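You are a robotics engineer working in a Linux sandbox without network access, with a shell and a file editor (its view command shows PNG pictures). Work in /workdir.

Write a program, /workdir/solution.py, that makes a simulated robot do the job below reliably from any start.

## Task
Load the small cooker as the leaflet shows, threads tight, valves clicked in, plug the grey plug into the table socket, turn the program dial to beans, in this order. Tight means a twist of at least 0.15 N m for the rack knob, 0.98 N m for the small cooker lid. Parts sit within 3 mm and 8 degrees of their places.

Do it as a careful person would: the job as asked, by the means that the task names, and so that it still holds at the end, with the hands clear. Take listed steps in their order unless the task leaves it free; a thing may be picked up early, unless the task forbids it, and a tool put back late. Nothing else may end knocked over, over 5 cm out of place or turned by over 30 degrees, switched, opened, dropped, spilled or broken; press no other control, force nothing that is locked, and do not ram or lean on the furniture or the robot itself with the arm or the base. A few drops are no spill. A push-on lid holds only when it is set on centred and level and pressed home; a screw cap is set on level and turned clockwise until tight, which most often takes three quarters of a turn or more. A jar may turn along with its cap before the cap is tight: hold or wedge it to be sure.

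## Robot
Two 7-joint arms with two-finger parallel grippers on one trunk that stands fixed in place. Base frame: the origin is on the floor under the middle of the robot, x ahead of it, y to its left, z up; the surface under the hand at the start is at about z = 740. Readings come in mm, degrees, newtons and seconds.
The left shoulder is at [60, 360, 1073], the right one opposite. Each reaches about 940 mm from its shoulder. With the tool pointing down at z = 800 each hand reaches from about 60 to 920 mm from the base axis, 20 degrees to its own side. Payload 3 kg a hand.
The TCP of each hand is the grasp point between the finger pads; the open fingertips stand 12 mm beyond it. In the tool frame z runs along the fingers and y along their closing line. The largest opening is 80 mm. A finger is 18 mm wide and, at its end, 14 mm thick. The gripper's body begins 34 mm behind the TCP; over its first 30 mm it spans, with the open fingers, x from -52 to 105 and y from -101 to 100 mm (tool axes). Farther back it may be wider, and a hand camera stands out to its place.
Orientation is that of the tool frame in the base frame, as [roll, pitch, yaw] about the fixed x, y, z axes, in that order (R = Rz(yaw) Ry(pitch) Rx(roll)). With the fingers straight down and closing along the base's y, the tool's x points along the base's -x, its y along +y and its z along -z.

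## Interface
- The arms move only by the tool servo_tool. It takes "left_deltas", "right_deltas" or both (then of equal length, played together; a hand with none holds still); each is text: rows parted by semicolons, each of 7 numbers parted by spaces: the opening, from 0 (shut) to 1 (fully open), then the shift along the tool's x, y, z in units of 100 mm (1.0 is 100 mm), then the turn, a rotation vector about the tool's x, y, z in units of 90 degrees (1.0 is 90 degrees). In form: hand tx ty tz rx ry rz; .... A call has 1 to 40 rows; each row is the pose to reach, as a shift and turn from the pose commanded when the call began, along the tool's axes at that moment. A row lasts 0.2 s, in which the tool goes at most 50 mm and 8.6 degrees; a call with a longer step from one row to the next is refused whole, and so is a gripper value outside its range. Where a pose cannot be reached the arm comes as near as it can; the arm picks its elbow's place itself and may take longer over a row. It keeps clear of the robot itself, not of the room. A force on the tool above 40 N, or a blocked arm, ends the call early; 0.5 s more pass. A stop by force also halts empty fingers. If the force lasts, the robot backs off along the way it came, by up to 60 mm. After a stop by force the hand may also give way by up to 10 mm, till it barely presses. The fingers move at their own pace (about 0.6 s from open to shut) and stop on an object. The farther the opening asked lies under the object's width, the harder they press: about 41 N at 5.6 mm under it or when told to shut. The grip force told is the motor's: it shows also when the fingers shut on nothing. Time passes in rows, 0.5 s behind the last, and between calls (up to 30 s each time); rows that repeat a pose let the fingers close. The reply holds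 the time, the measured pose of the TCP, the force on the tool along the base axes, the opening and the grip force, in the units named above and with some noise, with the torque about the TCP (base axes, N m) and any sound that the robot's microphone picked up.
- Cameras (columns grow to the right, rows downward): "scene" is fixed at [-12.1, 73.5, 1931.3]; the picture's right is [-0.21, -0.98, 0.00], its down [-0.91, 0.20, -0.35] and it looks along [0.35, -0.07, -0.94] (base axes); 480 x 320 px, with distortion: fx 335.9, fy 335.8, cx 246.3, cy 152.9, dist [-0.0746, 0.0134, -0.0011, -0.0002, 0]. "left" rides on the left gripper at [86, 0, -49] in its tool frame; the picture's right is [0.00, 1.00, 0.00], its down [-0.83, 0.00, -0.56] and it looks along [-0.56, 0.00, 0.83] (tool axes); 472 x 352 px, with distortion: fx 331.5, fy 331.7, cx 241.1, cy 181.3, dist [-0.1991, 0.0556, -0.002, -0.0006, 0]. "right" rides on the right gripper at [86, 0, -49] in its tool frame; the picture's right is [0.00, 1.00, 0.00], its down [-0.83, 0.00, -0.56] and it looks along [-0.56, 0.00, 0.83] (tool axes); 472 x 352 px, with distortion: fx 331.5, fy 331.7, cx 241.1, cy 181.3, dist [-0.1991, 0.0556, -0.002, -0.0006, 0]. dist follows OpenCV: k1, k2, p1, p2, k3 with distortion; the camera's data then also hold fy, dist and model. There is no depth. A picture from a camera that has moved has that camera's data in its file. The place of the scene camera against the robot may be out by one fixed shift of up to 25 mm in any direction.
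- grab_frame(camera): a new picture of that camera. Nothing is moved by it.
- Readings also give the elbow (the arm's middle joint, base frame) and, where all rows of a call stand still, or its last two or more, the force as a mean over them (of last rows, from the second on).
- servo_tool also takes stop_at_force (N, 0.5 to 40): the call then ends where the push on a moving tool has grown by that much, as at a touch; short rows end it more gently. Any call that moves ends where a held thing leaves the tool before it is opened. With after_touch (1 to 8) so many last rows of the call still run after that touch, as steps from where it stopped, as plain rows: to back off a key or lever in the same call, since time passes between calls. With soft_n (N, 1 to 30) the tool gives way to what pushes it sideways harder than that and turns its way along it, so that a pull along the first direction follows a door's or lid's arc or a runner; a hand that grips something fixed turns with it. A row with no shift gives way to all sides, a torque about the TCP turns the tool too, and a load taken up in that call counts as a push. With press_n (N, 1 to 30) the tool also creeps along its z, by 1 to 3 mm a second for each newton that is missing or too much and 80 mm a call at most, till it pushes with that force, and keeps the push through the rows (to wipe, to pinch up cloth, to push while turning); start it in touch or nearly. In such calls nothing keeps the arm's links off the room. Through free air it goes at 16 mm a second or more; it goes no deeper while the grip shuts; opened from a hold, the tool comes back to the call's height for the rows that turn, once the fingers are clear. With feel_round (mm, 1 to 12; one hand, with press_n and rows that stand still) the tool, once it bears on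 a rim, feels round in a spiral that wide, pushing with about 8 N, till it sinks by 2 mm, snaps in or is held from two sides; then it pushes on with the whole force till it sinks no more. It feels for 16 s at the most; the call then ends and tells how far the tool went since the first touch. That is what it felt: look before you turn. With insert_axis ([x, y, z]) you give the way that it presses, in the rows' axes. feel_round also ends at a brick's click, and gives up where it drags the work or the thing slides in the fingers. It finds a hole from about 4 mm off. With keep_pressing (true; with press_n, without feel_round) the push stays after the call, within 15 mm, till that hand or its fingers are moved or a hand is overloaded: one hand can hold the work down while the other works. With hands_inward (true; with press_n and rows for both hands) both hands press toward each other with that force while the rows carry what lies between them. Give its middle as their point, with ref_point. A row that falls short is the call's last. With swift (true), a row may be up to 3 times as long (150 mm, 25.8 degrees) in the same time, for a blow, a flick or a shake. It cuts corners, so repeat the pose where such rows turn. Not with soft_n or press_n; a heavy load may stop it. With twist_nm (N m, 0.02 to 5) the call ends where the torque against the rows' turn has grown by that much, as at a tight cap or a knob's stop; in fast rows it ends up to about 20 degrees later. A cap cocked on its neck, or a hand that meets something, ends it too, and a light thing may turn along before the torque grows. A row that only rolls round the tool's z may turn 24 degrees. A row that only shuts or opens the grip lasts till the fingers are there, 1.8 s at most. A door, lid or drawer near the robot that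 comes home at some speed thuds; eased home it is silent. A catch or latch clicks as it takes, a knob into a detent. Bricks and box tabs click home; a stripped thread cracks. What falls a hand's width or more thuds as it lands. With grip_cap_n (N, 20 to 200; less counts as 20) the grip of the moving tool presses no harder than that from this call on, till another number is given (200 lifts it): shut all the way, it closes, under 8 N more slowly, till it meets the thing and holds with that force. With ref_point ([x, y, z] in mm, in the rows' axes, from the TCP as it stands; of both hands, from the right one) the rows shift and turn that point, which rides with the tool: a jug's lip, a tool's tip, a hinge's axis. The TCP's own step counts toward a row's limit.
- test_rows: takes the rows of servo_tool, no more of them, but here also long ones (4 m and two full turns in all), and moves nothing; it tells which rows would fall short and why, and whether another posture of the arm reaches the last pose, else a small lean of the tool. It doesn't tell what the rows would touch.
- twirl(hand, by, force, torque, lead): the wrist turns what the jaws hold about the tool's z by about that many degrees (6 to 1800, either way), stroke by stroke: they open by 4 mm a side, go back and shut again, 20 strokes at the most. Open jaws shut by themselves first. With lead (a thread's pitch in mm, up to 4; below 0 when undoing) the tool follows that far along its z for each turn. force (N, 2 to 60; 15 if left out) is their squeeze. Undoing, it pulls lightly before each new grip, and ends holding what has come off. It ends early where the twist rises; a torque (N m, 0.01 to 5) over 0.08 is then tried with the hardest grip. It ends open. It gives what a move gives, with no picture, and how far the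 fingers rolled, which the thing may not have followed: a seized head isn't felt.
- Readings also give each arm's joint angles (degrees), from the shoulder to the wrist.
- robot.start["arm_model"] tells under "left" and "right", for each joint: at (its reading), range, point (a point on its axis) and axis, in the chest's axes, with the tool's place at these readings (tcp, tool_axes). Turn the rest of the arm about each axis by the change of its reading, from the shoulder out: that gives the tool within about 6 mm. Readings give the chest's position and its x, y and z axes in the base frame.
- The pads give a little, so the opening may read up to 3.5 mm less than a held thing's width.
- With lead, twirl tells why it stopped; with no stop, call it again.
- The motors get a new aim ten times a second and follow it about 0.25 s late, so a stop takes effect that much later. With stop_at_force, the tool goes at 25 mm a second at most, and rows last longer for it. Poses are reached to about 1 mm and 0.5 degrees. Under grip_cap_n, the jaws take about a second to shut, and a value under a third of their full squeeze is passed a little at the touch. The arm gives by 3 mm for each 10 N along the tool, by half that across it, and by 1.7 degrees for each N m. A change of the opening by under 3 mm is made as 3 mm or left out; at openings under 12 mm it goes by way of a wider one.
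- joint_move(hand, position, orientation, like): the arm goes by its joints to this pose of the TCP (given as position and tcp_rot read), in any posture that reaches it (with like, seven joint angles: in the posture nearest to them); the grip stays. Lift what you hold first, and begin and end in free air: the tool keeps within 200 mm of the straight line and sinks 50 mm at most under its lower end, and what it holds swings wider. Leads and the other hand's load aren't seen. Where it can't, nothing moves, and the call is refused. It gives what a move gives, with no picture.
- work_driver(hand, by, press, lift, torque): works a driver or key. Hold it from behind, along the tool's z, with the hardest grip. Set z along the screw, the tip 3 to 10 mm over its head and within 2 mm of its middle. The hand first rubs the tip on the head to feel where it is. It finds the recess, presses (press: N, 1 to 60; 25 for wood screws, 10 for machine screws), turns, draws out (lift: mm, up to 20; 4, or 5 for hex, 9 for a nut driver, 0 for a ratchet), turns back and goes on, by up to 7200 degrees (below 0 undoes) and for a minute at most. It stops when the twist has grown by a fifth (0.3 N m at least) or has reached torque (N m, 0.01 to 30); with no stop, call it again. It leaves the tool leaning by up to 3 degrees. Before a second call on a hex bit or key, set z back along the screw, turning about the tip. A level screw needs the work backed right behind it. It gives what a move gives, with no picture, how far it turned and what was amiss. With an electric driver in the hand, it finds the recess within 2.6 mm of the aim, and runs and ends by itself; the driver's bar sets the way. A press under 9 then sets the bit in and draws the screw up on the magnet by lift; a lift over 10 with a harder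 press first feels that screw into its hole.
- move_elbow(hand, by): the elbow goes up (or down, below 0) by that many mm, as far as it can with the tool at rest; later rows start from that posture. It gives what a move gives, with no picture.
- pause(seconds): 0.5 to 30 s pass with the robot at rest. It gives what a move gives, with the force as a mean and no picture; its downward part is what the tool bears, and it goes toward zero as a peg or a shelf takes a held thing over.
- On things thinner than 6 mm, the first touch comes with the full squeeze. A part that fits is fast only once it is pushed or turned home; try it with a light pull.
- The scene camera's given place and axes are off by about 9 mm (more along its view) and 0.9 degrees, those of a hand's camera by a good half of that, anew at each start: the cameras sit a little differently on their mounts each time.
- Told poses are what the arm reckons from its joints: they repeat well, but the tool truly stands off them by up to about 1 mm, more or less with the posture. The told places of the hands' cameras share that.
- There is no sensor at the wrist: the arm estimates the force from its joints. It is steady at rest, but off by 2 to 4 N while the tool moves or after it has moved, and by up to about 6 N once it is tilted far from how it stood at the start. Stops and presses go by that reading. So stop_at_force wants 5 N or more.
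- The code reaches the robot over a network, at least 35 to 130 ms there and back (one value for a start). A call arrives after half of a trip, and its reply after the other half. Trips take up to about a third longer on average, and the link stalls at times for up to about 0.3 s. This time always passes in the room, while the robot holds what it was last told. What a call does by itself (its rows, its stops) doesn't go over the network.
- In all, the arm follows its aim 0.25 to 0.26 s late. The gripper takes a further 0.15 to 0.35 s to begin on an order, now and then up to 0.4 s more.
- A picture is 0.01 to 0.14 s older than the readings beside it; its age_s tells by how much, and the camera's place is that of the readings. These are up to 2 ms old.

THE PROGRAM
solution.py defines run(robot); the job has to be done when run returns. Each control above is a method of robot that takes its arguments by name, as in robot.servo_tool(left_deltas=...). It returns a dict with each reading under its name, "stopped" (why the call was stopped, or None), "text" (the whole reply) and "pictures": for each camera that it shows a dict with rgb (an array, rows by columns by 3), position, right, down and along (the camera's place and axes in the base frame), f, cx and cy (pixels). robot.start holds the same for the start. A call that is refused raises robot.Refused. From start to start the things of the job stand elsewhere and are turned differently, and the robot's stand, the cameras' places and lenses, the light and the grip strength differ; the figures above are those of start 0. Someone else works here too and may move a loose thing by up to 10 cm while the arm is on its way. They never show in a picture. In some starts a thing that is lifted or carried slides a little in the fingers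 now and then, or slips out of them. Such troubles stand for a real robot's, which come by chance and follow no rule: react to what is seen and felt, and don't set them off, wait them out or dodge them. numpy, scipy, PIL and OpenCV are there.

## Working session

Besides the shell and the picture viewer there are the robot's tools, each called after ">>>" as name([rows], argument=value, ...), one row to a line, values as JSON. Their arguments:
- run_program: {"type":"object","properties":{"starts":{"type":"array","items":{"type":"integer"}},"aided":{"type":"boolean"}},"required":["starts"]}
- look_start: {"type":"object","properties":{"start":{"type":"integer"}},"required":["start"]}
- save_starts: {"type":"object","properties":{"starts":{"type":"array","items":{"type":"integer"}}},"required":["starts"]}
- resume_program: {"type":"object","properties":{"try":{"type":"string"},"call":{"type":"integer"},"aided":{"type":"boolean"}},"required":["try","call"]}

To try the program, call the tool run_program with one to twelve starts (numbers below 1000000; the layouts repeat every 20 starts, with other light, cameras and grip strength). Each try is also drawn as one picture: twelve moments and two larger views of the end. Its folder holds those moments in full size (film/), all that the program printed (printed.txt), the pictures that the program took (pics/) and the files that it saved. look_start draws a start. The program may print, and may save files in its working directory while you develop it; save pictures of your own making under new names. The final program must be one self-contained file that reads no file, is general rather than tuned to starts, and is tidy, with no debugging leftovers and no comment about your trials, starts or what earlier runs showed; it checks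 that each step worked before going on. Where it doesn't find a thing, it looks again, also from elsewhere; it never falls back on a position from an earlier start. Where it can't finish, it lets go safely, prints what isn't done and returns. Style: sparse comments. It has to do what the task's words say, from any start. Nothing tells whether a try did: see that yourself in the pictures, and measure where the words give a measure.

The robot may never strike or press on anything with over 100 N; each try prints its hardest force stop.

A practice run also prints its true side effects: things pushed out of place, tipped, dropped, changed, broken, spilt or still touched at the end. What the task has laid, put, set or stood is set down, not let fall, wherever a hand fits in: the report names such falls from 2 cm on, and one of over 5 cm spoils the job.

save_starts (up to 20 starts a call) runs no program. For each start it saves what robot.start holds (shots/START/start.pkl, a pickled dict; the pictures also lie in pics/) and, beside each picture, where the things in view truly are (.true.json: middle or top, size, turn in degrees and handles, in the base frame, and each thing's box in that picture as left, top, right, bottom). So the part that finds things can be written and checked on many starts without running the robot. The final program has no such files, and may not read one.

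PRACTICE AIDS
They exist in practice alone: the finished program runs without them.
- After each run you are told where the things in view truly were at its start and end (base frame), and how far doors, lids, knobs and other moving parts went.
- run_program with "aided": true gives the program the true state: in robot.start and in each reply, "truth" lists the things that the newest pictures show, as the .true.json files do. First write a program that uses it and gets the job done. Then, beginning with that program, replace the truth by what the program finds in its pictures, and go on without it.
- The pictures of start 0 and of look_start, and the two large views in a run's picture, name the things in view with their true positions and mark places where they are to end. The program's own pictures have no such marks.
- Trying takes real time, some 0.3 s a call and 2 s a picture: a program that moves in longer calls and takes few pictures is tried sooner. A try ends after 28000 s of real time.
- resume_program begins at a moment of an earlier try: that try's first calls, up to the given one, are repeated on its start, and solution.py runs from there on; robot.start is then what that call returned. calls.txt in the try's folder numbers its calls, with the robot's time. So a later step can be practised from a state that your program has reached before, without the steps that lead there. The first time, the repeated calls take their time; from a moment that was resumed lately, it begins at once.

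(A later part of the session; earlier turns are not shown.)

```bash
cd /workdir && ls && wc -l src/*.py dev/*.py && cat src/a_geometry.py src/b_arm.py
```

```text
__pycache__
dev
pics
runs
shots
solution.py
src
start0
tmp
truth_all.txt
   260 src/a_geometry.py
   299 src/b_arm.py
   141 src/c_models.py
   193 src/c_picture.py
   166 src/c_sight.py
   150 src/c_watch.py
   166 src/d_plan.py
   424 src/e_job.py
    15 dev/crop.py
    12 dev/e1.py
    34 dev/e2.py
    27 dev/e3.py
    18 dev/e4.py
    25 dev/e5.py
    22 dev/e6.py
    33 dev/e7.py
    28 dev/e8.py
    67 dev/fit0.py
    92 dev/hooks.py
    36 dev/kin.py
    49 dev/kin2.py
    52 dev/lib0.py
    60 dev/lib1.py
    16 dev/mont.py
    16 dev/offline.py
    12 dev/s1.py
    13 dev/t1.py
    10 dev/t10.py
    11 dev/t11.py
    15 dev/t12.py
    10 dev/t13.py
    14 dev/t14.py
    31 dev/t2.py
    15 dev/t3.py
    26 dev/t4.py
    17 dev/t5.py
    30 dev/t6.py
    14 dev/t7.py
     9 dev/t8.py
    21 dev/t9.py
     7 dev/tr.py
    12 dev/v1.py
    37 dev/v2.py
    24 dev/v3.py
    15 dev/v4.py
    11 dev/v5.py
    21 dev/v6.py
    12 dev/v7.py
    16 dev/v8.py
    27 dev/v9.py
    33 dev/vis0.py
    68 dev/vlib.py
    96 dev/x1.py
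    39 dev/x2.py
  3067 total
"""Loads the small cooker as its leaflet shows, plugs it in and sets its dial to beans.

Lengths are in mm and angles in degrees. A pose is a 4 x 4 matrix in the base frame. A part's own frame has
its origin in the middle of its foot and z pointing up when the part stands as it does in the cooker.
"""
import itertools

import cv2
import numpy as np
from scipy.spatial import ConvexHull
from scipy.spatial.transform import Rotation

TABLE = 740.0
CRUISE = TABLE + 160  # no loose thing on the table reaches this high


class Failed(Exception):
    """A step did not work."""


def vec(*values):
    return np.array(values, float)


UP, DOWN = vec(0, 0, 1), vec(0, 0, -1)


def norm(v):
    return np.linalg.norm(v, axis=-1)


def unit(v):
    return v / (norm(v)[..., None] + 1e-12)


def wrap(angle):
    return (angle + 180) % 360 - 180


def bearing(v):
    return np.degrees(np.arctan2(v[..., 1], v[..., 0]))


def shift(x=0.0, y=0.0, z=0.0):
    T = np.eye(4)
    T[:3, 3] = x, y, z
    return T


def turn(x=0.0, y=0.0, z=0.0):
    T = np.eye(4)
    T[:3, :3] = Rotation.from_rotvec([x, y, z], degrees=True).as_matrix()
    return T


def inverse(T):
    return np.linalg.inv(T)


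def place_of(T):
    return T[:3, 3].copy()


def rotvec_of(T):
    return Rotation.from_matrix(T[:3, :3]).as_rotvec(degrees=True)


def lean_of(T):
    return np.degrees(np.arccos(np.clip(T[2, 2], -1, 1)))


def carry(T, points):
    return points @ T[:3, :3].T + T[:3, 3]


def put_at(T, place):
    return shift(*(place - place_of(T))) @ T


def apart(A, B):
    """The distance between two poses, with 2 mm for each degree."""
    return norm(place_of(A) - place_of(B)) + 2 * norm(rotvec_of(inverse(A) @ B))


def about(frame, move, T):
    return frame @ move @ inverse(frame) @ T


def pointing(yaw=0.0, pitch=0.0):
    """Fingers down and the camera on the -x side, the fingers then swung towards +x by pitch, all turned by yaw."""
    return turn(z=yaw) @ turn(y=180 - pitch)


def heading_change(A, B):
    q = Rotation.from_matrix(B[:3, :3] @ A[:3, :3].T).as_quat()
    return wrap(2 * np.degrees(np.arctan2(q[2], q[3])))


def between(A, B, step, angle, spin=0):
    """Poses after A up to B in even steps; spin adds whole turns about the upright."""
    yaw = heading_change(A, B)
    swing = rotvec_of(turn(z=-yaw) @ B @ inverse(A))
    yaw += 360 * spin
    way = place_of(B) - place_of(A)
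    count = int(max(1, np.ceil(norm(way) / step), np.ceil(np.hypot(yaw, norm(swing)) / angle)))
    return [put_at(turn(z=yaw * f) @ turn(*swing * f) @ A, place_of(A) + way * f)
            for f in np.arange(1, count + 1) / count]


def crossing(start, way, half):
    """The fractions of way, between 0 and 1, at which a stretch enters and leaves the span from -half to half."""
    way = np.where(np.abs(way) < 1e-9, 1e-9, way)
    a, b = (-half - start) / way, (half - start) / way
    return np.maximum(np.minimum(a, b), 0), np.minimum(np.maximum(a, b), 1)


class Box:
    def __init__(self, x, y, z, frame=np.eye(4)):
        low, high = np.array([x, y, z], float).T
        self.frame, self.half = frame @ shift(*(low + high) / 2), (high - low) / 2
        self.radius = norm(self.half)

    def distance(self, local):
        d = np.abs(local) - self.half
        return norm(np.maximum(d, 0)) + np.minimum(d.max(-1), 0)

    def skin(self, pitch):
        axes = [np.linspace(-h, h, int(np.ceil(2 * h / pitch)) + 1) for h in self.half]
        grid = np.stack(np.meshgrid(*axes), -1).reshape(-1, 3)
        return carry(self.frame, grid[self.distance(grid) > -1e-6])

    def hides(self, start, way):
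        """Whether the stretches from start along way, in the solid's own frame, pass through it."""
        first, last = crossing(start, way, np.maximum(self.half - 2.5, .1))
        return first.max(-1) < last.min(-1)


class Tube:
    def __init__(self, outer, z, inner=None, frame=np.eye(4)):
        self.frame, self.outer, self.inner = frame @ shift(z=sum(z) / 2), outer, inner
        self.half = (z[1] - z[0]) / 2
        self.radius = np.hypot(outer, self.half)

    def distance(self, local):
        r = np.hypot(local[..., 0], local[..., 1])
        across = r - self.outer if self.inner is None else np.maximum(r - self.outer, self.inner - r)
        along = np.abs(local[..., 2]) - self.half
        return np.hypot(np.maximum(across, 0), np.maximum(along, 0)) + np.minimum(np.maximum(across, along), 0)

    def skin(self, pitch):
        a = np.linspace(0, 2 * np.pi, max(8, int(2 * np.pi * self.outer / pitch)), endpoint=False)
        heights = np.linspace(-self.half, self.half, int(np.ceil(2 * self.half / pitch)) + 1)
        return carry(self.frame, np.vstack([np.c_[self.outer * np.cos(a), self.outer * np.sin(a), 0 * a + z]
                                            for z in heights]))

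    def hides(self, start, way):
        first, last = crossing(start[:, 2], way[:, 2], self.half - 1.5)
        start, way = start[:, :2], way[:, :2]
        closest = np.clip(-(start * way).sum(1) / ((way * way).sum(1) + 1e-9), first, last)
        least, *ends = (norm(start + way * t[:, None]) for t in (closest, first, last))
        return (first < last) & (least < self.outer - 2.5) & (np.maximum(*ends) > (self.inner or -3) + 2.5)


def both(half):
    return -half, half


# Places on the cooker (panel towards -x), on the lid (handle along x) and on the socket (face towards -x).
RIM = 185.0
CUP_HOLDER = turn(z=-62) @ shift(133.9, -.2, 134) @ turn(z=90)
SPOON_HOLDER = turn(z=118) @ shift(134.2, .3, 129.6)
DIAL = shift(-118.5, 0, 87)
FLOAT_SEAT = shift(-40.8, 55.5, 56.5)
STEAM_PIN = shift(35.3, 57, 59.8)
LID_HANDLE = shift(0, -11.8, 81.5)
LEAFLET = shift(-99, 0, 160) @ turn(y=36)

SHAPES = {
    'robot': [Tube(80, (0, 420), None, shift(60, y, TABLE)) for y in both(360)],
    'cooker': [Tube(115, (0, RIM), 93), Tube(100, (0, 60)), Box((-121, -100), both(54), (40, 162)),
               Box((110, 139), both(29), (166, 183), turn(z=65)), Box((110, 139), both(29), (166, 183), turn(z=-115)),
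               Box((-25, 6), both(29), (-45, 0), SPOON_HOLDER), Box(both(24), (-16, 25), (-28, 0), CUP_HOLDER)],
    'dial': [Tube(19, (0, 23), None, turn(y=-90))],
    'leaflet': [Box((-97, 100), both(230), (145, 159)), Box((-88, 100), both(223), (0, 145)),
                Box((100, 200), both(900), (0, 900)),
                Box((0, 90), both(213), (0, 332), LEAFLET)],
    'socket': [Box((0, 10), both(43), (4, 89)), Box((10, 54), both(46), (0, 93))],
    'block': [Box(both(18), both(18), (0, 16))],
    'pot': [Tube(93, (0, 140), 90), Tube(100, (137, 140), 90)],
    'rack': [Tube(71, (0, 17)), Tube(6, (0, 100)), Tube(3, (100, 112))],
    'bean pan': [Tube(82, (0, 42), 79), Tube(82, (0, 26)), Tube(13, (0, 42))],
    'rice pan': [Tube(82, (0, 42), 79), Tube(82, (0, 26)), Tube(13, (0, 42))],
    'knob': [Tube(15, (0, 22))],
    'lid': [Tube(115, (0, 28)), Tube(103, (0, 40)), Tube(88, (0, 47)), Box(both(72), both(11), (-40, 11), LID_HANDLE),
            Tube(11, (-12, 0), None, FLOAT_SEAT), Tube(4, (-15, 0), None, STEAM_PIN)],
    'steam valve': [Tube(13.5, (0, 24))],
    'float valve': [Tube(3.5, (0, 10)), Tube(7, (10, 24))],
    'drip cup': [Box(both(20), both(12), (0, 42))],
    'spoon': [Box(both(2), both(25), (0, 66)), Box(both(7), both(9), (66, 170))],
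    'plug': [Box((-27, 0), both(13.5), (0, 24)), Box((0, 21), both(7), (2, 19)), Box((-42, -27), both(6), (6, 18))],
}

HAND = np.vstack([solid.skin(pitch) for solid, pitch in [
    (Box(both(18), both(93), (-40, -34)), 12), (Box(both(22), both(101), (-70, -43)), 14),
    (Box(both(31), both(101), (-100, -80)), 20), (Box(both(30), both(90), (-145, -107)), 22),
    (Box((72, 104), both(14), (-84, -49)), 14), (Box((30, 88), both(15), (-100, -72)), 20),
    (Box((-52, -27), both(15), (-82, -47)), 13), (Tube(46, (-280, -107)), 25)]])
FINGER = np.vstack([Box(both(9), (0, 14), (-8, 12)).skin(7), Box(both(10), (3, 20), (-18, -12)).skin(9),
                    Box(both(11), (5, 26), (-34, -22)).skin(11)])


def hand_points(gap):
    finger = FINGER + vec(0, gap / 2, 0)
    return np.vstack([HAND, finger, finger * vec(1, -1, 1)])


def part_points(name):
    return np.vstack([solid.skin(max(6, solid.radius / 6)) for solid in SHAPES[name]])


def hidden(solids, points, eye):
    result, sight = np.zeros(len(points), bool), eye - points
    rays = unit(sight)
    for T, solid in solids:
        frame = T @ solid.frame
        towards = eye - frame[:3, 3]
        if len(points) and towards @ towards - (rays @ towards).max() ** 2 < solid.radius ** 2:
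            result |= solid.hides((points - frame[:3, 3]) @ frame[:3, :3], sight @ frame[:3, :3])
    return result


class World(dict):
    """The poses of the things found so far, by name."""

    def room(self, points, skip=(), floor=0.0, far=60.0):
        """The least distance, up to far, from each set of points to the things and to the table less floor."""
        least = np.minimum(points[..., 2].min(-1) - TABLE + floor, far)
        low, high = points.min(-2), points.max(-2)
        for name, T in self.items():
            for solid in SHAPES[name] if name not in skip else ():
                frame = T @ solid.frame
                middle = frame[:3, 3]
                near = norm(np.clip(middle, low, high) - middle) - solid.radius < least
                if near.any():
                    local = (points[near] - middle) @ frame[:3, :3]
                    least[near] = np.minimum(least[near], solid.distance(local).min(-1))
        return least

    def without(self, *names):
        return World({name: T for name, T in self.items() if name not in names})

    def hides(self, points, eye):
        """Which of the points cannot be seen from eye for the things in the way."""
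        return hidden([(T, solid) for name, T in self.items() for solid in SHAPES[name]], points, eye)

    def room_at(self, poses, points, skip=(), floor=0.0):
        poses = np.array(poses)
        chunks = np.array_split(poses, len(poses) // 200 + 1)
        return np.concatenate([self.room(points @ c[:, :3, :3].transpose(0, 2, 1) + c[:, None, :3, 3], skip, floor)
                               for c in chunks])


class Chain:
    """The kinematics of one arm, for many postures at once."""

    def __init__(self, model, chest, chest_axes):
        axes = np.array(chest_axes, float).T
        self.zero = np.array(model['at'], float)
        self.low, self.high = np.array(model['range'], float).T
        self.points = np.array(model['point']) @ axes.T + chest
        self.axes = unit(np.array(model['axis']) @ axes.T)
        self.cross = np.array([np.cross(np.eye(3), a) for a in self.axes])
        self.tcp = axes @ model['tcp'] + chest
        self.tool = Rotation.from_matrix(axes @ np.array(model['tool_axes']).T).as_matrix()

    def forward(self, q):
        angles = np.radians(q - self.zero)[..., None, None]
        R, t = np.tile(np.eye(3), (len(q), 1, 1)), np.zeros((len(q), 3))
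        points, axes = [], []
        for i, K in enumerate(self.cross):
            points.append(R @ self.points[i] + t)
            axes.append(R @ self.axes[i])
            R = R @ (np.eye(3) + np.sin(angles[:, i]) * K + (1 - np.cos(angles[:, i])) * (K @ K))
            t = points[-1] - R @ self.points[i]
        return R @ self.tcp + t, R @ self.tool, np.stack(points, 1), np.stack(axes, 1)

    def solve(self, goals, q, rounds):
        for _ in range(rounds):
            place, R, points, axes = self.forward(q)
            off = Rotation.from_matrix(goals[..., :3, :3] @ R.transpose(0, 2, 1)).as_rotvec()
            error = np.hstack([goals[..., :3, 3] - place, 300 * off])
            miss = norm(error)
            if miss.max() < 1:
                break
            J = np.concatenate([np.cross(axes, place[:, None] - points), 300 * axes], 2).transpose(0, 2, 1)
            error *= np.minimum(1, 150 / (miss + 1e-9))[:, None]
            free = np.ones_like(q)
            for _ in range(2):
                Jf = J * free[:, None]
                pull = np.linalg.solve(Jf @ Jf.transpose(0, 2, 1) + 300 * np.eye(6), error[..., None])
                step = np.degrees((Jf * pull).sum(1))
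                free *= ~((q <= self.low) & (step < 0) | (q >= self.high) & (step > 0))
            q = np.clip(q + step, self.low, self.high)
        return q, miss

    def seeds(self, goals):
        """A few postures to start from for each goal, elbow up."""
        heading = bearing(goals[:, :3, 3] - self.points[0]) * np.sign(self.axes[0, 2])
        middle = (self.low[6] + self.high[6]) / 2
        kinds = [(0, 0, 0, 110, 0, 70, middle + roll) for roll in (-110, 0, 110)]
        kinds += [(-35 * side, 25, 30 * side, 110, -70 * side * flip, 90, middle + roll)
                  for side in (-1, 1) for flip in (-1, 1) for roll in (-80, 80)]
        kinds += [(55 * side, -20, -75 * side, 150, -50 * side, 50, middle + roll) for side in (-1, 1) for roll in (-80, 80)]
        q = np.tile(np.array(kinds, float), (len(goals), 1, 1))
        q[..., 0] += heading[:, None]
        return q

    def strain(self, q, world):
        """How awkward the postures are: near a joint's end, stretched out, or with a link near a thing."""
        margin = np.minimum(q - self.low, self.high - q)
        _, _, points, axes = self.forward(q)
        elbow, wrist = points[:, 3], points[:, 5]
        links = [wrist + axes[:, 5] * s for s in (-60, 0, 60)] + [wrist + (elbow - wrist) * f for f in (.3, .6, 1)]
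        room = world.room(np.stack(links, 1), far=130) - 70
        return (((20 / (margin + .5)) ** 2).clip(0, 200).sum(1) + 1000 * (margin[:, 3] < 3)
                + (np.maximum(0, 65 - margin[:, [0, 2]]) ** 2).sum(1) / 200 + (np.maximum(0, 50 - q[:, 3]) / 8) ** 2
                + (np.maximum(0, 40 - room) / 10) ** 3 + np.maximum(0, 1200 - elbow[:, 2]) / 100)

    def track(self, q, paths, world):
        """The worst strain met when each posture follows its own row of poses."""
        worst = np.zeros(len(q))
        for i in range(paths.shape[-3]):
            q, miss = self.solve(paths[..., i, :, :], q, 7)
            worst = np.maximum(worst, self.strain(q, world) + 1000 * (miss > 3))
        return worst

    def best_postures(self, paths, world):
        """For each row of poses, the best posture to begin it in and the strain of following it."""
        seeds = self.seeds(paths[:, 0])
        paths = np.repeat(paths, seeds.shape[1], 0)
        q, miss = self.solve(paths[:, 0], seeds.reshape(-1, 7), 22)
        strain, found = np.full(len(q), 1e4), miss < 3
        if found.any():
            strain[found] = self.track(q[found], paths[found], world)
        strain = strain.reshape(seeds.shape[:2])
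        return q.reshape(seeds.shape)[np.arange(len(seeds)), strain.argmin(1)], strain.min(1)


def stations(poses, step=130, angle=30):
    return [poses[0]] + [T for A, B in zip(poses, poses[1:]) for T in between(A, B, step, angle)]


def padded(paths):
    longest = max(map(len, paths))
    return np.array([path + path[-1:] * (longest - len(path)) for path in paths])


def whole_turns(A, B):
    """The whole turns about the upright that a wrist might add on its way from A to B."""
    return [spin for spin in (0, -1, 1) if abs(heading_change(A, B) + 360 * spin) < 310]


def raised(T, height):
    return shift(z=height) @ T


def backed(T, distance):
    return T @ shift(z=-distance)


def clicked(reply):
    heard = [line for line in reply['text'].split('\n') if line.startswith('heard')]
    return any(word in line for line in heard for word in ('snap', 'click'))


class Link:
    """The robot and its latest readings."""

    def __init__(self, robot):
        self.robot, self.readings, self.clicks = robot, dict(robot.start), 0

    def call(self, control, **arguments):
        try:
            reply = getattr(self.robot, control)(**arguments)
        except self.robot.Refused as refusal:
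            raise Failed('%s was refused: %s' % (control, refusal))
        self.readings.update(reply)
        self.clicks += clicked(reply)
        return reply


class Arm:
    def __init__(self, link, side, world):
        self.link, self.side, self.world = link, side, world
        self.sign = 1 if side == 'left' else -1
        start = link.readings
        self.chain = Chain(start['arm_model'][side], vec(*start['chest position']), start['chest axes'])
        self.opening = 80
        self.partner = self.load = self.in_hand = self.width = self.trail = None

    def reading(self, name):
        return np.array(self.link.readings['%s_%s' % (self.side, name)], float)

    @property
    def pose(self):
        T = shift(*self.reading('position'))
        T[:3, :3] = Rotation.from_euler('xyz', self.reading('tcp_rot'), degrees=True).as_matrix()
        return T

    @property
    def gap(self):
        return float(self.reading('finger_gap'))

    @property
    def load_pose(self):
        return self.pose @ self.in_hand

    @property
    def holding(self):
        return self.load is not None and self.opening == 0 and self.gap > 1.5

    def rows(self, poses):
        back, opening = inverse(self.pose), np.clip(self.opening / 80, 0, 1)
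        rows = [[opening, *place_of(back @ T) / 100, *rotvec_of(back @ T) / 90] for T in poses]
        return {self.side + '_deltas': ';'.join(' '.join('%.5f' % v for v in row) for row in rows)}

    def play(self, poses, **options):
        while True:
            rows, poses = poses[:40], poses[40:]
            reply = self.link.call('servo_tool', **self.rows(rows), **options)
            if self.load and self.opening == 0 and ('left the tool' in reply['text'] or self.gap < self.width - 2):
                self.width = self.gap
                raise Failed('the %s slipped in the hand' % self.load)
            if reply['stopped'] or not poses or self.off(rows[-1]) > 20:
                return reply
            poses = between(self.pose, poses[0], 45, 8) + poses[1:]

    def line(self, goal, step=30, angle=7, **options):
        return self.play(between(self.pose, goal, step, angle) + [goal], **options)

    def off(self, goal):
        return apart(self.pose, goal)

    def go(self, goal, step=30):
        reply = self.line(goal, step)
        if not reply['stopped'] and self.off(goal) > 2:
            reply = self.line(goal, step)
        if reply['stopped'] or self.off(goal) > 5:
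            raise Failed('the %s hand did not get there (%s)' % (self.side, reply['stopped'] or 'out of reach'))

    def touch(self, way, force=7):
        """Moves by way, the last of it slowly, till it meets something."""
        start, goal = self.pose, shift(*way) @ self.pose
        near = shift(*unit(way) * max(0, norm(way) - 15)) @ start
        self.play(between(start, near, 5, 5) + between(near, goal, 2, 5), stop_at_force=force)

    def jaws(self, opening, **options):
        self.opening = opening
        return self.play([self.pose] * 3, **options)

    def feel(self, way, force, width):
        """Feels round for the opening ahead and presses into it."""
        self.play([self.pose] * 5, press_n=force, feel_round=width, insert_axis=(way @ self.pose[:3, :3]).tolist())

    def press(self, way, force, rows=8):
        self.play([self.pose] * rows, press_n=force, insert_axis=(way @ self.pose[:3, :3]).tolist())

    def short_of(self, goal, way):
        return (place_of(goal) - place_of(self.pose)) @ way

    def points(self):
        points = hand_points(max(self.gap, self.opening))
        return np.vstack([points, carry(self.in_hand, part_points(self.load))]) if self.load else points

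    def routes(self, goal):
        """The ways to goal that keep clear of the things, lowest first: up, across and down."""
        ends, points = (self.pose, goal), self.points()
        rooms = np.minimum(self.world.room_at(ends, points, floor=15), 12) - 3
        lowest = min(T[2, 3] for T in ends)
        if norm((ends[0] - goal)[:2, 3]) > 150:
            lowest = max(lowest, *(CRUISE + T[2, 3] - carry(T, points)[:, 2].min() for T in ends))
        for height, spin in itertools.product(np.arange(lowest, max(lowest + 1, 1300), 40), whole_turns(*ends)):
            A, B = (raised(T, max(0, height - T[2, 3])) for T in ends)
            rows = between(ends[0], A, 45, 8) + between(A, B, 45, 8, spin) + between(B, goal, 45, 8)
            fine = np.array(stations([ends[0]] + rows, 23, 8))
            needed = [room + np.maximum(0, norm((fine - T)[:, :2, 3]) - 10) / 3 for room, T in zip(rooms, ends)]
            if (self.world.room_at(fine, points, floor=15) >= np.minimum(np.min(needed, 0), 25)).all():
                yield rows

    def reaches(self, poses):
        """Whether the robot reckons that the arm can follow the poses from its present posture."""
        poses = [poses[i] for i in np.unique(np.linspace(0, len(poses) - 1, 40).round().astype(int))]
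        try:
            return 'fall short' not in self.link.call('test_rows', **self.rows(poses))['text']
        except Failed:
            return False

    def follow(self, goal, onward, limit=1000):
        """Takes the easiest route to goal that leaves the arm able to go on; tells whether there was one."""
        routes = list(itertools.islice(self.routes(goal), 6))
        if not routes:
            return False
        paths = padded([rows[1::2] + onward for rows in routes])
        strain = self.chain.track(np.tile(self.reading('joint angles'), (len(paths), 1)), paths, self.world)
        for i in np.argsort(strain + [.1 * len(rows) for rows in routes])[:4]:
            if strain[i] < limit and self.reaches(routes[i] + onward):
                reply = self.play(routes[i] + [goal])
                if reply['stopped']:
                    raise Failed('the %s hand was stopped on its way (%s)' % (self.side, reply['stopped']))
                if 2 < self.off(goal) < 20:
                    self.line(goal)
                return self.off(goal) < 5
        return False

    def travel(self, goal, then=()):
        """Goes to goal through free air, in a posture that can go on to the poses then; tells whether it could."""
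        onward = stations([goal, *then])
        best = 1000 if self.load else self.chain.best_postures(np.array([onward]), self.world)[1][0]
        if self.follow(goal, onward, min(best + 12, 1000)):
            return True
        if self.load not in ('pot', 'bean pan', 'rice pan') and self.rise():
            for high in self.high_poses(goal):
                if self.refold(stations([high, raised(goal, high[2, 3] - goal[2, 3]), goal])[:-1] + onward) \
                        and self.follow(goal, onward):
                    return True
        return self.follow(goal, onward, 2000)

    def high_poses(self, T):
        x, y, z = place_of(T)
        inward = vec(500, y / 2 + 120 * self.sign, 1190)
        return [put_at(T, vec(np.clip(x, 380, 520), y, max(z, 1190))), put_at(T, inward),
                shift(*inward) @ pointing(bearing(T[:3, 1]) - 90)]

    def rise(self):
        return self.pose[2, 3] > 1185 and self.pose[0, 3] < 530 \
            or any(self.follow(high, [high], 2000) for high in self.high_poses(self.pose))

    def refold(self, path):
        """Goes by the joints to the start of the path, in the posture that suits it best."""
        like, strain = self.chain.best_postures(np.array([path]), self.world)
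        if strain[0] >= 1000:
            return False
        try:
            reply = self.link.call(
                'joint_move', hand=self.side, position=place_of(path[0]).tolist(), like=like[0].tolist(),
                orientation=Rotation.from_matrix(path[0][:3, :3]).as_euler('xyz', degrees=True).tolist())
        except Failed:
            return False
        if reply['stopped']:
            raise Failed('the %s hand was stopped on its way (%s)' % (self.side, reply['stopped']))
        return True

    def bring(self, goal, then=()):
        if not self.travel(goal, then):
            raise Failed('the %s hand found no way there' % self.side)

    def park(self):
        if self.pose[1, 3] * self.sign < 540 or self.pose[2, 3] < 1100:
            self.bring(shift(400, 600 * self.sign, 1150) @ pointing(35 * self.sign))
```

```bash
cd /workdir && cat src/e_job.py
```

```text
# Heights over the cooker's foot at which the stacked parts sit.
SEATED = {'pot': 60, 'rack': 63, 'bean pan': 79, 'rice pan': 121, 'knob': 163, 'lid': 186}
SMALL = ('knob', 'steam valve', 'float valve', 'drip cup')
BEANS = 90


class Handler:
    """Picks parts up, carries them and sets them down."""

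    def __init__(self, robot):
        self.link, self.world = Link(robot), World(robot=np.eye(4))
        self.arms = [Arm(self.link, side, self.world) for side in ('left', 'right')]
        self.arms[0].partner, self.arms[1].partner = self.arms[::-1]
        self.sight = Sight(self.link, self.arms, self.world)
        self.done, self.shunned, self.last_seen = [], [], {}

    def loose(self):
        return [name for name in GRIPS if name not in self.done]

    def fetch(self, errand):
        """Picks the part up with a grip that serves for the errand; returns the plan."""
        name = errand.name
        for _ in range(8):
            if name not in self.world:
                self.sight.search(name, self.last_seen.get(name))
            plan = make_plan(self.world, self.arms, errand, self.shunned)
            if (plan is None or plan.cost > 40) and self.make_room(errand, plan):
                continue
            if plan is None:
                raise Failed('there is no way to take the %s' % name)
            if self.take(name, plan):
                return plan
        raise Failed('the %s could not be picked up' % name)

    def approach(self, plan):
        plan.arm.partner.park()
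        plan.arm.opening = plan.grip.opening
        if plan.arm.travel(plan.path[0], plan.path[1:]):
            return True
        self.shunned.append(plan)
        return False

    def take(self, name, plan):
        """Grips and lifts the part; tells whether that worked."""
        arm, grip = plan.arm, plan.grip
        expected = plan.take @ inverse(grip.tool)
        self.last_seen[name] = place = middle_of(name, expected)
        if not self.approach(plan):
            return False
        if not self.sight.follow_up([self.sight.look(arm)], name):
            self.sight.search(name, place)
            if apart(aligned(name, self.world[name], expected), expected) > 12 or not self.approach(plan):
                return False
        take = aligned(name, self.world[name], expected) @ grip.tool
        if apart(take, plan.take) > 30 or self.world.room_at([take], hand_points(grip.opening), [name], floor=15)[0] < 0:
            return False
        arm.line(backed(take, 32))
        arm.line(take, 5, stop_at_force=9)
        if arm.off(take) < 5:
            arm.jaws(0, grip_cap_n=25 if name == 'drip cup' else 200)
        if abs(arm.gap - grip.width) > 2.5:
            arm.jaws(grip.opening)
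            arm.line(backed(take, 70), 20)
            self.shunned.append(plan)
            self.sight.review(place, self.loose())
            return False
        missed = inverse(arm.pose) @ take
        arm.in_hand = shift(missed[0, 3], 0, missed[2, 3]) @ turn(y=rotvec_of(missed)[1]) @ inverse(grip.tool)
        arm.load, arm.width = name, arm.gap
        del self.world[name]
        arm.trail = [arm.pose] + way_out(self.world, arm)
        if arm.play(arm.trail[1:])['stopped']:
            raise Failed('the %s could not be lifted' % name)
        return True

    def let_go(self, arm, wider=14, way=None):
        name, resting = arm.load, arm.load_pose
        arm.jaws(arm.gap + wider)
        arm.load, self.world[name] = None, resting
        self.last_seen[name] = middle_of(name, resting)
        arm.line(backed(arm.pose, hover_of(name)) if way is None else shift(*way * hover_of(name)) @ arm.pose, 25)

    def set_down(self, arm, trail):
        """Follows the trail down till the load rests, and lets go of it."""
        name = arm.load
        arm.bring(trail[0], trail[-1:])
        arm.play(stations(trail + [raised(trail[-1], -2)], 4, 4), stop_at_force=7)
        self.let_go(arm)
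        self.world[name] = trail[-1] @ arm.in_hand
        self.sight.follow_up([self.sight.look(arm)], name)

    def move_aside(self, name, plan):
        if self.take(name, plan):
            self.set_down(plan.arm, [raised(plan.leave, 35), plan.leave])

    def make_room(self, errand, direct):
        """Moves the part to a spot from which it is easier to take, or else a neighbour out of its way."""
        name, world = errand.name, self.world
        if name not in LOOSE_GRIPS:
            return False
        tries = 0
        for spot in free_spots(world, self.sight.outline, name):
            later = make_plan(World(world, **{name: spot}), self.arms, errand)
            if later and later.cost < 30:
                plan = make_plan(world, self.arms, Errand(name, spins(name, spot), LOOSE_GRIPS[name]), self.shunned)
                if plan and plan.cost < (direct.cost - 10 if direct else 1000):
                    self.move_aside(name, plan)
                    return True
                tries += 1
                if tries == 3:
                    break
        here = place_of(world[name])
        neighbours = [other for other in SMALL if other in world and other in self.loose() and other != name]
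        for other in sorted(neighbours, key=lambda other: norm(place_of(world[other]) - here)) if direct is None else ():
            if norm(place_of(world[other]) - here) < 160:
                spots = [T for T in free_spots(world, self.sight.outline, other) if norm(place_of(T) - here) > 180]
                plan = make_plan(world, self.arms, Errand(other, spots, LOOSE_GRIPS[other]), self.shunned) if spots else None
                if plan:
                    self.move_aside(other, plan)
                    return True
        return False

    def recover(self):
        """Empties the hands after a failure, putting a load back where it was taken from."""
        for arm in self.arms:
            if arm.load and arm.opening == 0:
                arm.width = 0
                arm.jaws(0)
            if arm.holding:
                self.set_down(arm, arm.trail[::-1])
            elif arm.load:
                self.last_seen[arm.load], arm.load = middle_of(arm.load, arm.load_pose), None
                arm.jaws(60)
                arm.line(raised(arm.pose, 60))


class Job(Handler):
    def seat(self, name):
        return self.world['cooker'] @ shift(z=SEATED[name])

    def over(self, name, below):
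        return put_at(self.seat(name), vec(*self.world[below][:2, 3], self.seat(name)[2, 3]))

    def bring(self, name, goal, entry, way=DOWN, twist=0):
        """Fetches the part and holds it entry mm short of goal; returns the arm and the tool's pose at the goal."""
        plan = self.fetch(Errand(name, spins(name, goal), GRIPS[name], entry + 25, twist))
        arm = plan.arm
        home = plan.leave @ inverse(arm.in_hand @ plan.grip.tool)
        arm.bring(shift(*-way * (entry + 25)) @ home, [home, home @ turn(z=twist)])
        arm.go(shift(*-way * entry) @ home)
        return arm, home

    def insert(self, arm, home, slack, width, force=8, way=DOWN):
        """Moves the load till it bears within slack of home, feeling round where it lands on an edge."""
        entry = arm.short_of(home, way)
        for _ in range(3):
            arm.touch(way * (arm.short_of(home, way) + 8), force)
            if arm.short_of(home, way) >= slack:
                arm.feel(way, 10, width)
            if -5.5 < arm.short_of(home, way) < slack:
                return
        arm.line(shift(*way * (arm.short_of(home, way) - entry)) @ arm.pose, 10)
        raise Failed('the %s does not go in' % arm.load)

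    def confirm(self, arm, name, goal, tolerance=7):
        """Checks by eye that the part is at goal. One that cannot be made out counts as there if it is nowhere else."""
        self.world[name], target = goal, middle_of(name, goal)

        def there():
            return norm(middle_of(name, self.world[name]) - target) < tolerance

        pictures = []
        if name in SEATED and name != 'lid':
            seen = self.sight.gauge(arm, [name])
        else:
            pictures.append(self.sight.look(arm))
            seen = self.sight.refit(pictures, name, goal, AFLOAT)
        if seen and there():
            return
        pictures += self.sight.inspect(target, 200 + MODELS[name].size, slants=(5, 25), arm=arm)
        if not self.sight.refit(pictures, name, goal, AFLOAT):
            try:
                self.sight.search(name, target)
            except Failed:
                self.world[name] = goal
        if not there():
            raise Failed('the %s is not in its place' % name)

    def check_cooker(self):
        """Looks at the cooker from both sides and follows it, with what is in it, if it has moved."""
        before, pictures = self.world['cooker'], []
        for holder in (CUP_HOLDER, SPOON_HOLDER):
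            target = place_of(before @ holder)
            outward = bearing(target - place_of(before))
            pictures += self.sight.inspect(target * .5 + place_of(before @ shift(z=240)) * .5, 300, 1,
                                           outward + 180 + vec(-25, 0, 25), (20, 30))
        inside = [name for name in self.done if name in GRIPS and name != 'plug']
        if not self.sight.refit(pictures, 'cooker', before):
            rate, found = locate(pictures, 'cooker', self.world.without('dial', *inside), self.sight.outline, place_of(before))
            self.world['cooker'] = found if rate > .3 else before
        self.sight.place_cooker(self.world['cooker'])
        if apart(self.world['cooker'], before) > 4:
            self.world.update({name: self.world['cooker'] @ inverse(before) @ self.world[name] for name in inside})
        return pictures

    def load_pot(self):
        """The fingers do not fit between pot and cooker: it sinks the last bit alone and is then nudged to the middle."""
        seat = self.seat('pot')
        arm, home = self.bring('pot', raised(seat, 12), 126)
        self.insert(arm, home, 8, 6, 10)
        arm.jaws(30)
        outward = unit((place_of(home) - place_of(seat)) * vec(1, 1, 0))
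        nudged = put_at(home, place_of(seat) + outward * (100 - arm.gap / 2) + UP * 146)
        arm.play(stations([arm.pose, shift(*outward * 7) @ nudged, nudged], 3) + [nudged], stop_at_force=15)
        self.let_go(arm, 10, UP)
        self.confirm(arm, 'pot', seat)

    def middle(self):
        return (place_of(self.world['pot']) + place_of(self.world['cooker'])) / 2 * vec(1, 1, 0)

    def load_rack(self):
        goal = put_at(self.seat('rack'), self.middle() + UP * self.seat('rack')[2, 3]) @ turn(z=34)
        arm, home = self.bring('rack', goal, 150)
        self.insert(arm, home, 6, 3)
        self.let_go(arm, 30)
        self.confirm(arm, 'rack', goal, 6)

    def load_pan(self, name, below):
        """The hand reaches no deeper than the upper pan's place; the lower pan slides down the post from there."""
        arm, home = self.bring(name, raised(self.over('rice pan', below), 2), 84)
        self.insert(arm, home, 6, 5)
        self.let_go(arm, 25)
        self.confirm(arm, name, self.over(name, below))

    def screw_knob(self):
        goal = self.over('knob', 'rice pan')
        arm, home = self.bring('knob', goal, 18)
        self.insert(arm, home, 8, 3, 6)
        for _ in range(5):
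            reply = self.link.call('twirl', hand=arm.side, by=1200, force=20, torque=.25, lead=1)
            if 'twist' in (reply['stopped'] or ''):
                break
        if 'twist' not in (reply['stopped'] or '') or arm.short_of(home, DOWN) > 3.5:
            self.link.call('twirl', hand=arm.side, by=-1800, force=20, lead=-1)
            raise Failed('the knob does not screw down')
        grip = put_at(arm.pose, vec(*arm.pose[:2, 3], home[2, 3]))
        self.let_go(arm)
        self.confirm(arm, 'knob', goal)
        self.centre_rack(arm, grip)

    def centre_rack(self, arm, grip):
        """Lifts the rack a little by its knob and sets it in the middle, if loading has shifted it."""
        for _ in range(3):
            way = self.middle() - place_of(self.world['knob']) * vec(1, 1, 0)
            arm.opening = 45
            if norm(way) < 1 or not arm.travel(raised(grip, 40), [grip]):
                return
            arm.go(raised(grip, 15))
            arm.line(grip, 4, stop_at_force=9)
            arm.jaws(0)
            moved = shift(*way) @ grip
            arm.play(stations([grip, raised(grip, 6), raised(moved, 6), moved], 1.5) + [moved])
            grip = moved
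            arm.jaws(45)
            arm.line(raised(grip, 50), 15)
            self.world.update({name: shift(*way) @ self.world[name] for name in ('rack', 'bean pan', 'rice pan', 'knob')})
            if not self.sight.gauge(arm, ['pot', 'knob']):
                return

    def lock_lid(self):
        arm, home = self.bring('lid', self.seat('lid') @ turn(z=-54), 22, twist=62)
        self.insert(arm, home, 5, 5, 14)
        axis, begun, rest = shift(*place_of(self.world['cooker'])), arm.pose, arm.reading('moment')[2]

        def swivel(angle, **options):
            rows = [about(axis, turn(z=-a), arm.pose) for a in np.linspace(0, angle, int(abs(angle)) // 3 + 2)[1:]]
            arm.play(rows + rows[-1:] * 3, **options)
            return -heading_change(begun, arm.pose), arm.reading('moment')[2] - rest

        for stroke in (30, 10, 5, 5, 4, 4, 4):
            turned, twist = swivel(stroke, press_n=16)
            if twist > 1.35:
                break
        if turned < 33 or twist < 1.15:
            swivel(-turned)
            raise Failed('the lid does not lock')
        self.let_go(arm, 30)
        self.confirm(arm, 'lid', self.seat('lid') @ turn(z=-90))
        self.sight.refit(self.check_cooker(), 'lid', self.world['lid'], SETTLED)

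    def fit_valve(self, name, goal, entry):
        clicks = self.link.clicks
        arm, home = self.bring(name, raised(goal, 4), entry)
        self.insert(arm, home, 3, 3, 6)
        if name == 'steam valve':
            arm.press(DOWN, 22, 5)
        self.let_go(arm, 13, UP)
        self.confirm(arm, name, goal, 10)
        tops = [put_at(goal, place_of(self.world[name])) @ S @ shift(0, 7, 36) @ pointing() for S in ROUND]
        top = tops[np.argmin(tool_costs(self.world, arm, name, tops, 0, raised) + [arm.off(T) / 100 for T in tops])]
        for force in (22, 32):
            if self.link.clicks > clicks:
                return
            arm.opening = 0
            arm.bring(raised(top, 30), [top])
            arm.go(raised(top, 10))
            arm.touch(DOWN * 16, 6)
            arm.press(DOWN, force, 5)
            arm.line(raised(arm.pose, 70), 25)
            self.confirm(arm, name, goal)
        if self.link.clicks == clicks:
            raise Failed('the %s does not click in' % name)

    def stow(self, name, goal, entry, slack):
        arm, home = self.bring(name, goal, entry)
        self.insert(arm, home, slack, 4, 6)
        self.let_go(arm)
        self.confirm(arm, name, goal, 5)

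    def plug_in(self):
        if 'socket' not in self.world:
            self.sight.search('socket')
        socket = self.world['socket']
        pictures = self.sight.inspect(place_of(socket @ shift(z=45)), 220, 2, bearing(socket[:3, 0]) + vec(-30, 0, 30), (48, 58))
        if not self.sight.follow_up(pictures, 'socket'):
            raise Failed('the socket was not found')
        goal, way = self.world['socket'] @ shift(-3, 0, 34.8), self.world['socket'][:3, 0]
        clicks = self.link.clicks
        arm, home = self.bring('plug', goal, 26, way)
        self.insert(arm, home, 15, 3, 7, way)
        for force in (28, 30, 30):
            if self.link.clicks == clicks:
                arm.press(way, force)
        if self.link.clicks == clicks:
            arm.line(shift(*-way * 30) @ arm.pose, 10)
            raise Failed('the plug does not go home')
        self.let_go(arm, 18)
        self.confirm(arm, 'plug', goal)

    def set_dial(self):
        pivot = self.world['cooker'] @ DIAL

        def tool(roll, back=0):
            return pivot @ turn(x=roll) @ shift(-20 - back) @ pointing(180, -75)

        onward = [tool(-48), tool(0), tool(45)]
        for arm in sorted(self.arms, key=lambda arm: arm.chain.best_postures(np.array([onward]), self.world)[1][0]):
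            arm.partner.park()
            arm.opening = 55
            if arm.travel(tool(0, 50), onward):
                break
        else:
            raise Failed('the dial is out of reach')
        for _ in range(6):
            angle = self.sight.dial_angle(self.sight.look(arm))
            if angle > BEANS - 3.5:
                return
            roll = (angle + 55) % 90 - 55
            arm.opening = 55 if round((angle - roll) / 90) % 2 else 36
            arm.go(tool(roll, 26))
            arm.line(tool(roll), 5, stop_at_force=8)
            arm.jaws(0, grip_cap_n=20)
            roll = min(45, roll + BEANS + 4 - angle)
            arm.line(tool(roll), 5, 5)
            arm.jaws(arm.gap + 20)
            arm.line(tool(roll, 26), 10)
            arm.go(tool(0, 50))
        raise Failed('the dial does not reach beans')

    def steps(self):
        world = self.world
        return {
            'pot': self.load_pot,
            'rack': self.load_rack,
            'bean pan': lambda: self.load_pan('bean pan', 'rack'),
            'rice pan': lambda: self.load_pan('rice pan', 'bean pan'),
            'knob': self.screw_knob,
            'lid': self.lock_lid,
            'steam valve': lambda: self.fit_valve('steam valve', world['lid'] @ STEAM_PIN @ shift(z=-11.8), 14),
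            'float valve': lambda: self.fit_valve('float valve', world['lid'] @ FLOAT_SEAT @ shift(z=-10.5), 12),
            'drip cup': lambda: self.stow('drip cup', world['cooker'] @ CUP_HOLDER @ shift(z=-20), 28, 8),
            'spoon': lambda: self.stow('spoon', world['cooker'] @ SPOON_HOLDER @ shift(z=-45), 53, 10),
            'plug': self.plug_in,
            'dial': self.set_dial,
        }

    def attempt(self, name, step):
        for tries in range(1, 6):
            try:
                if tries > 1 and self.sight.outline is not None:
                    self.recover()
                    self.check_cooker()
                return step()
            except Failed:
                if tries == 5:
                    raise

    def withdraw(self, arm):
        """Sets down whatever the hand still holds and takes the hand away."""
        if arm.holding:
            arm.touch(DOWN * (arm.pose[2, 3] - TABLE))
            self.let_go(arm)
        arm.travel(raised(arm.pose, max(0, 1100 - arm.pose[2, 3])))

    def run(self):
        steps = self.steps()
        try:
            self.attempt('survey', self.sight.survey)
            for name, step in steps.items():
                self.attempt(name, step)
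                self.done.append(name)
        except Failed as failure:
            print('Stopped, as %s. Not done: %s.' % (failure, ', '.join(name for name in steps if name not in self.done)))
        for tidy_up in [self.recover] + [lambda arm=arm: self.withdraw(arm) for arm in self.arms]:
            try:
                tidy_up()
            except Failed as failure:
                print('While clearing the hands:', failure)


def run(robot):
    Job(robot).run()
```

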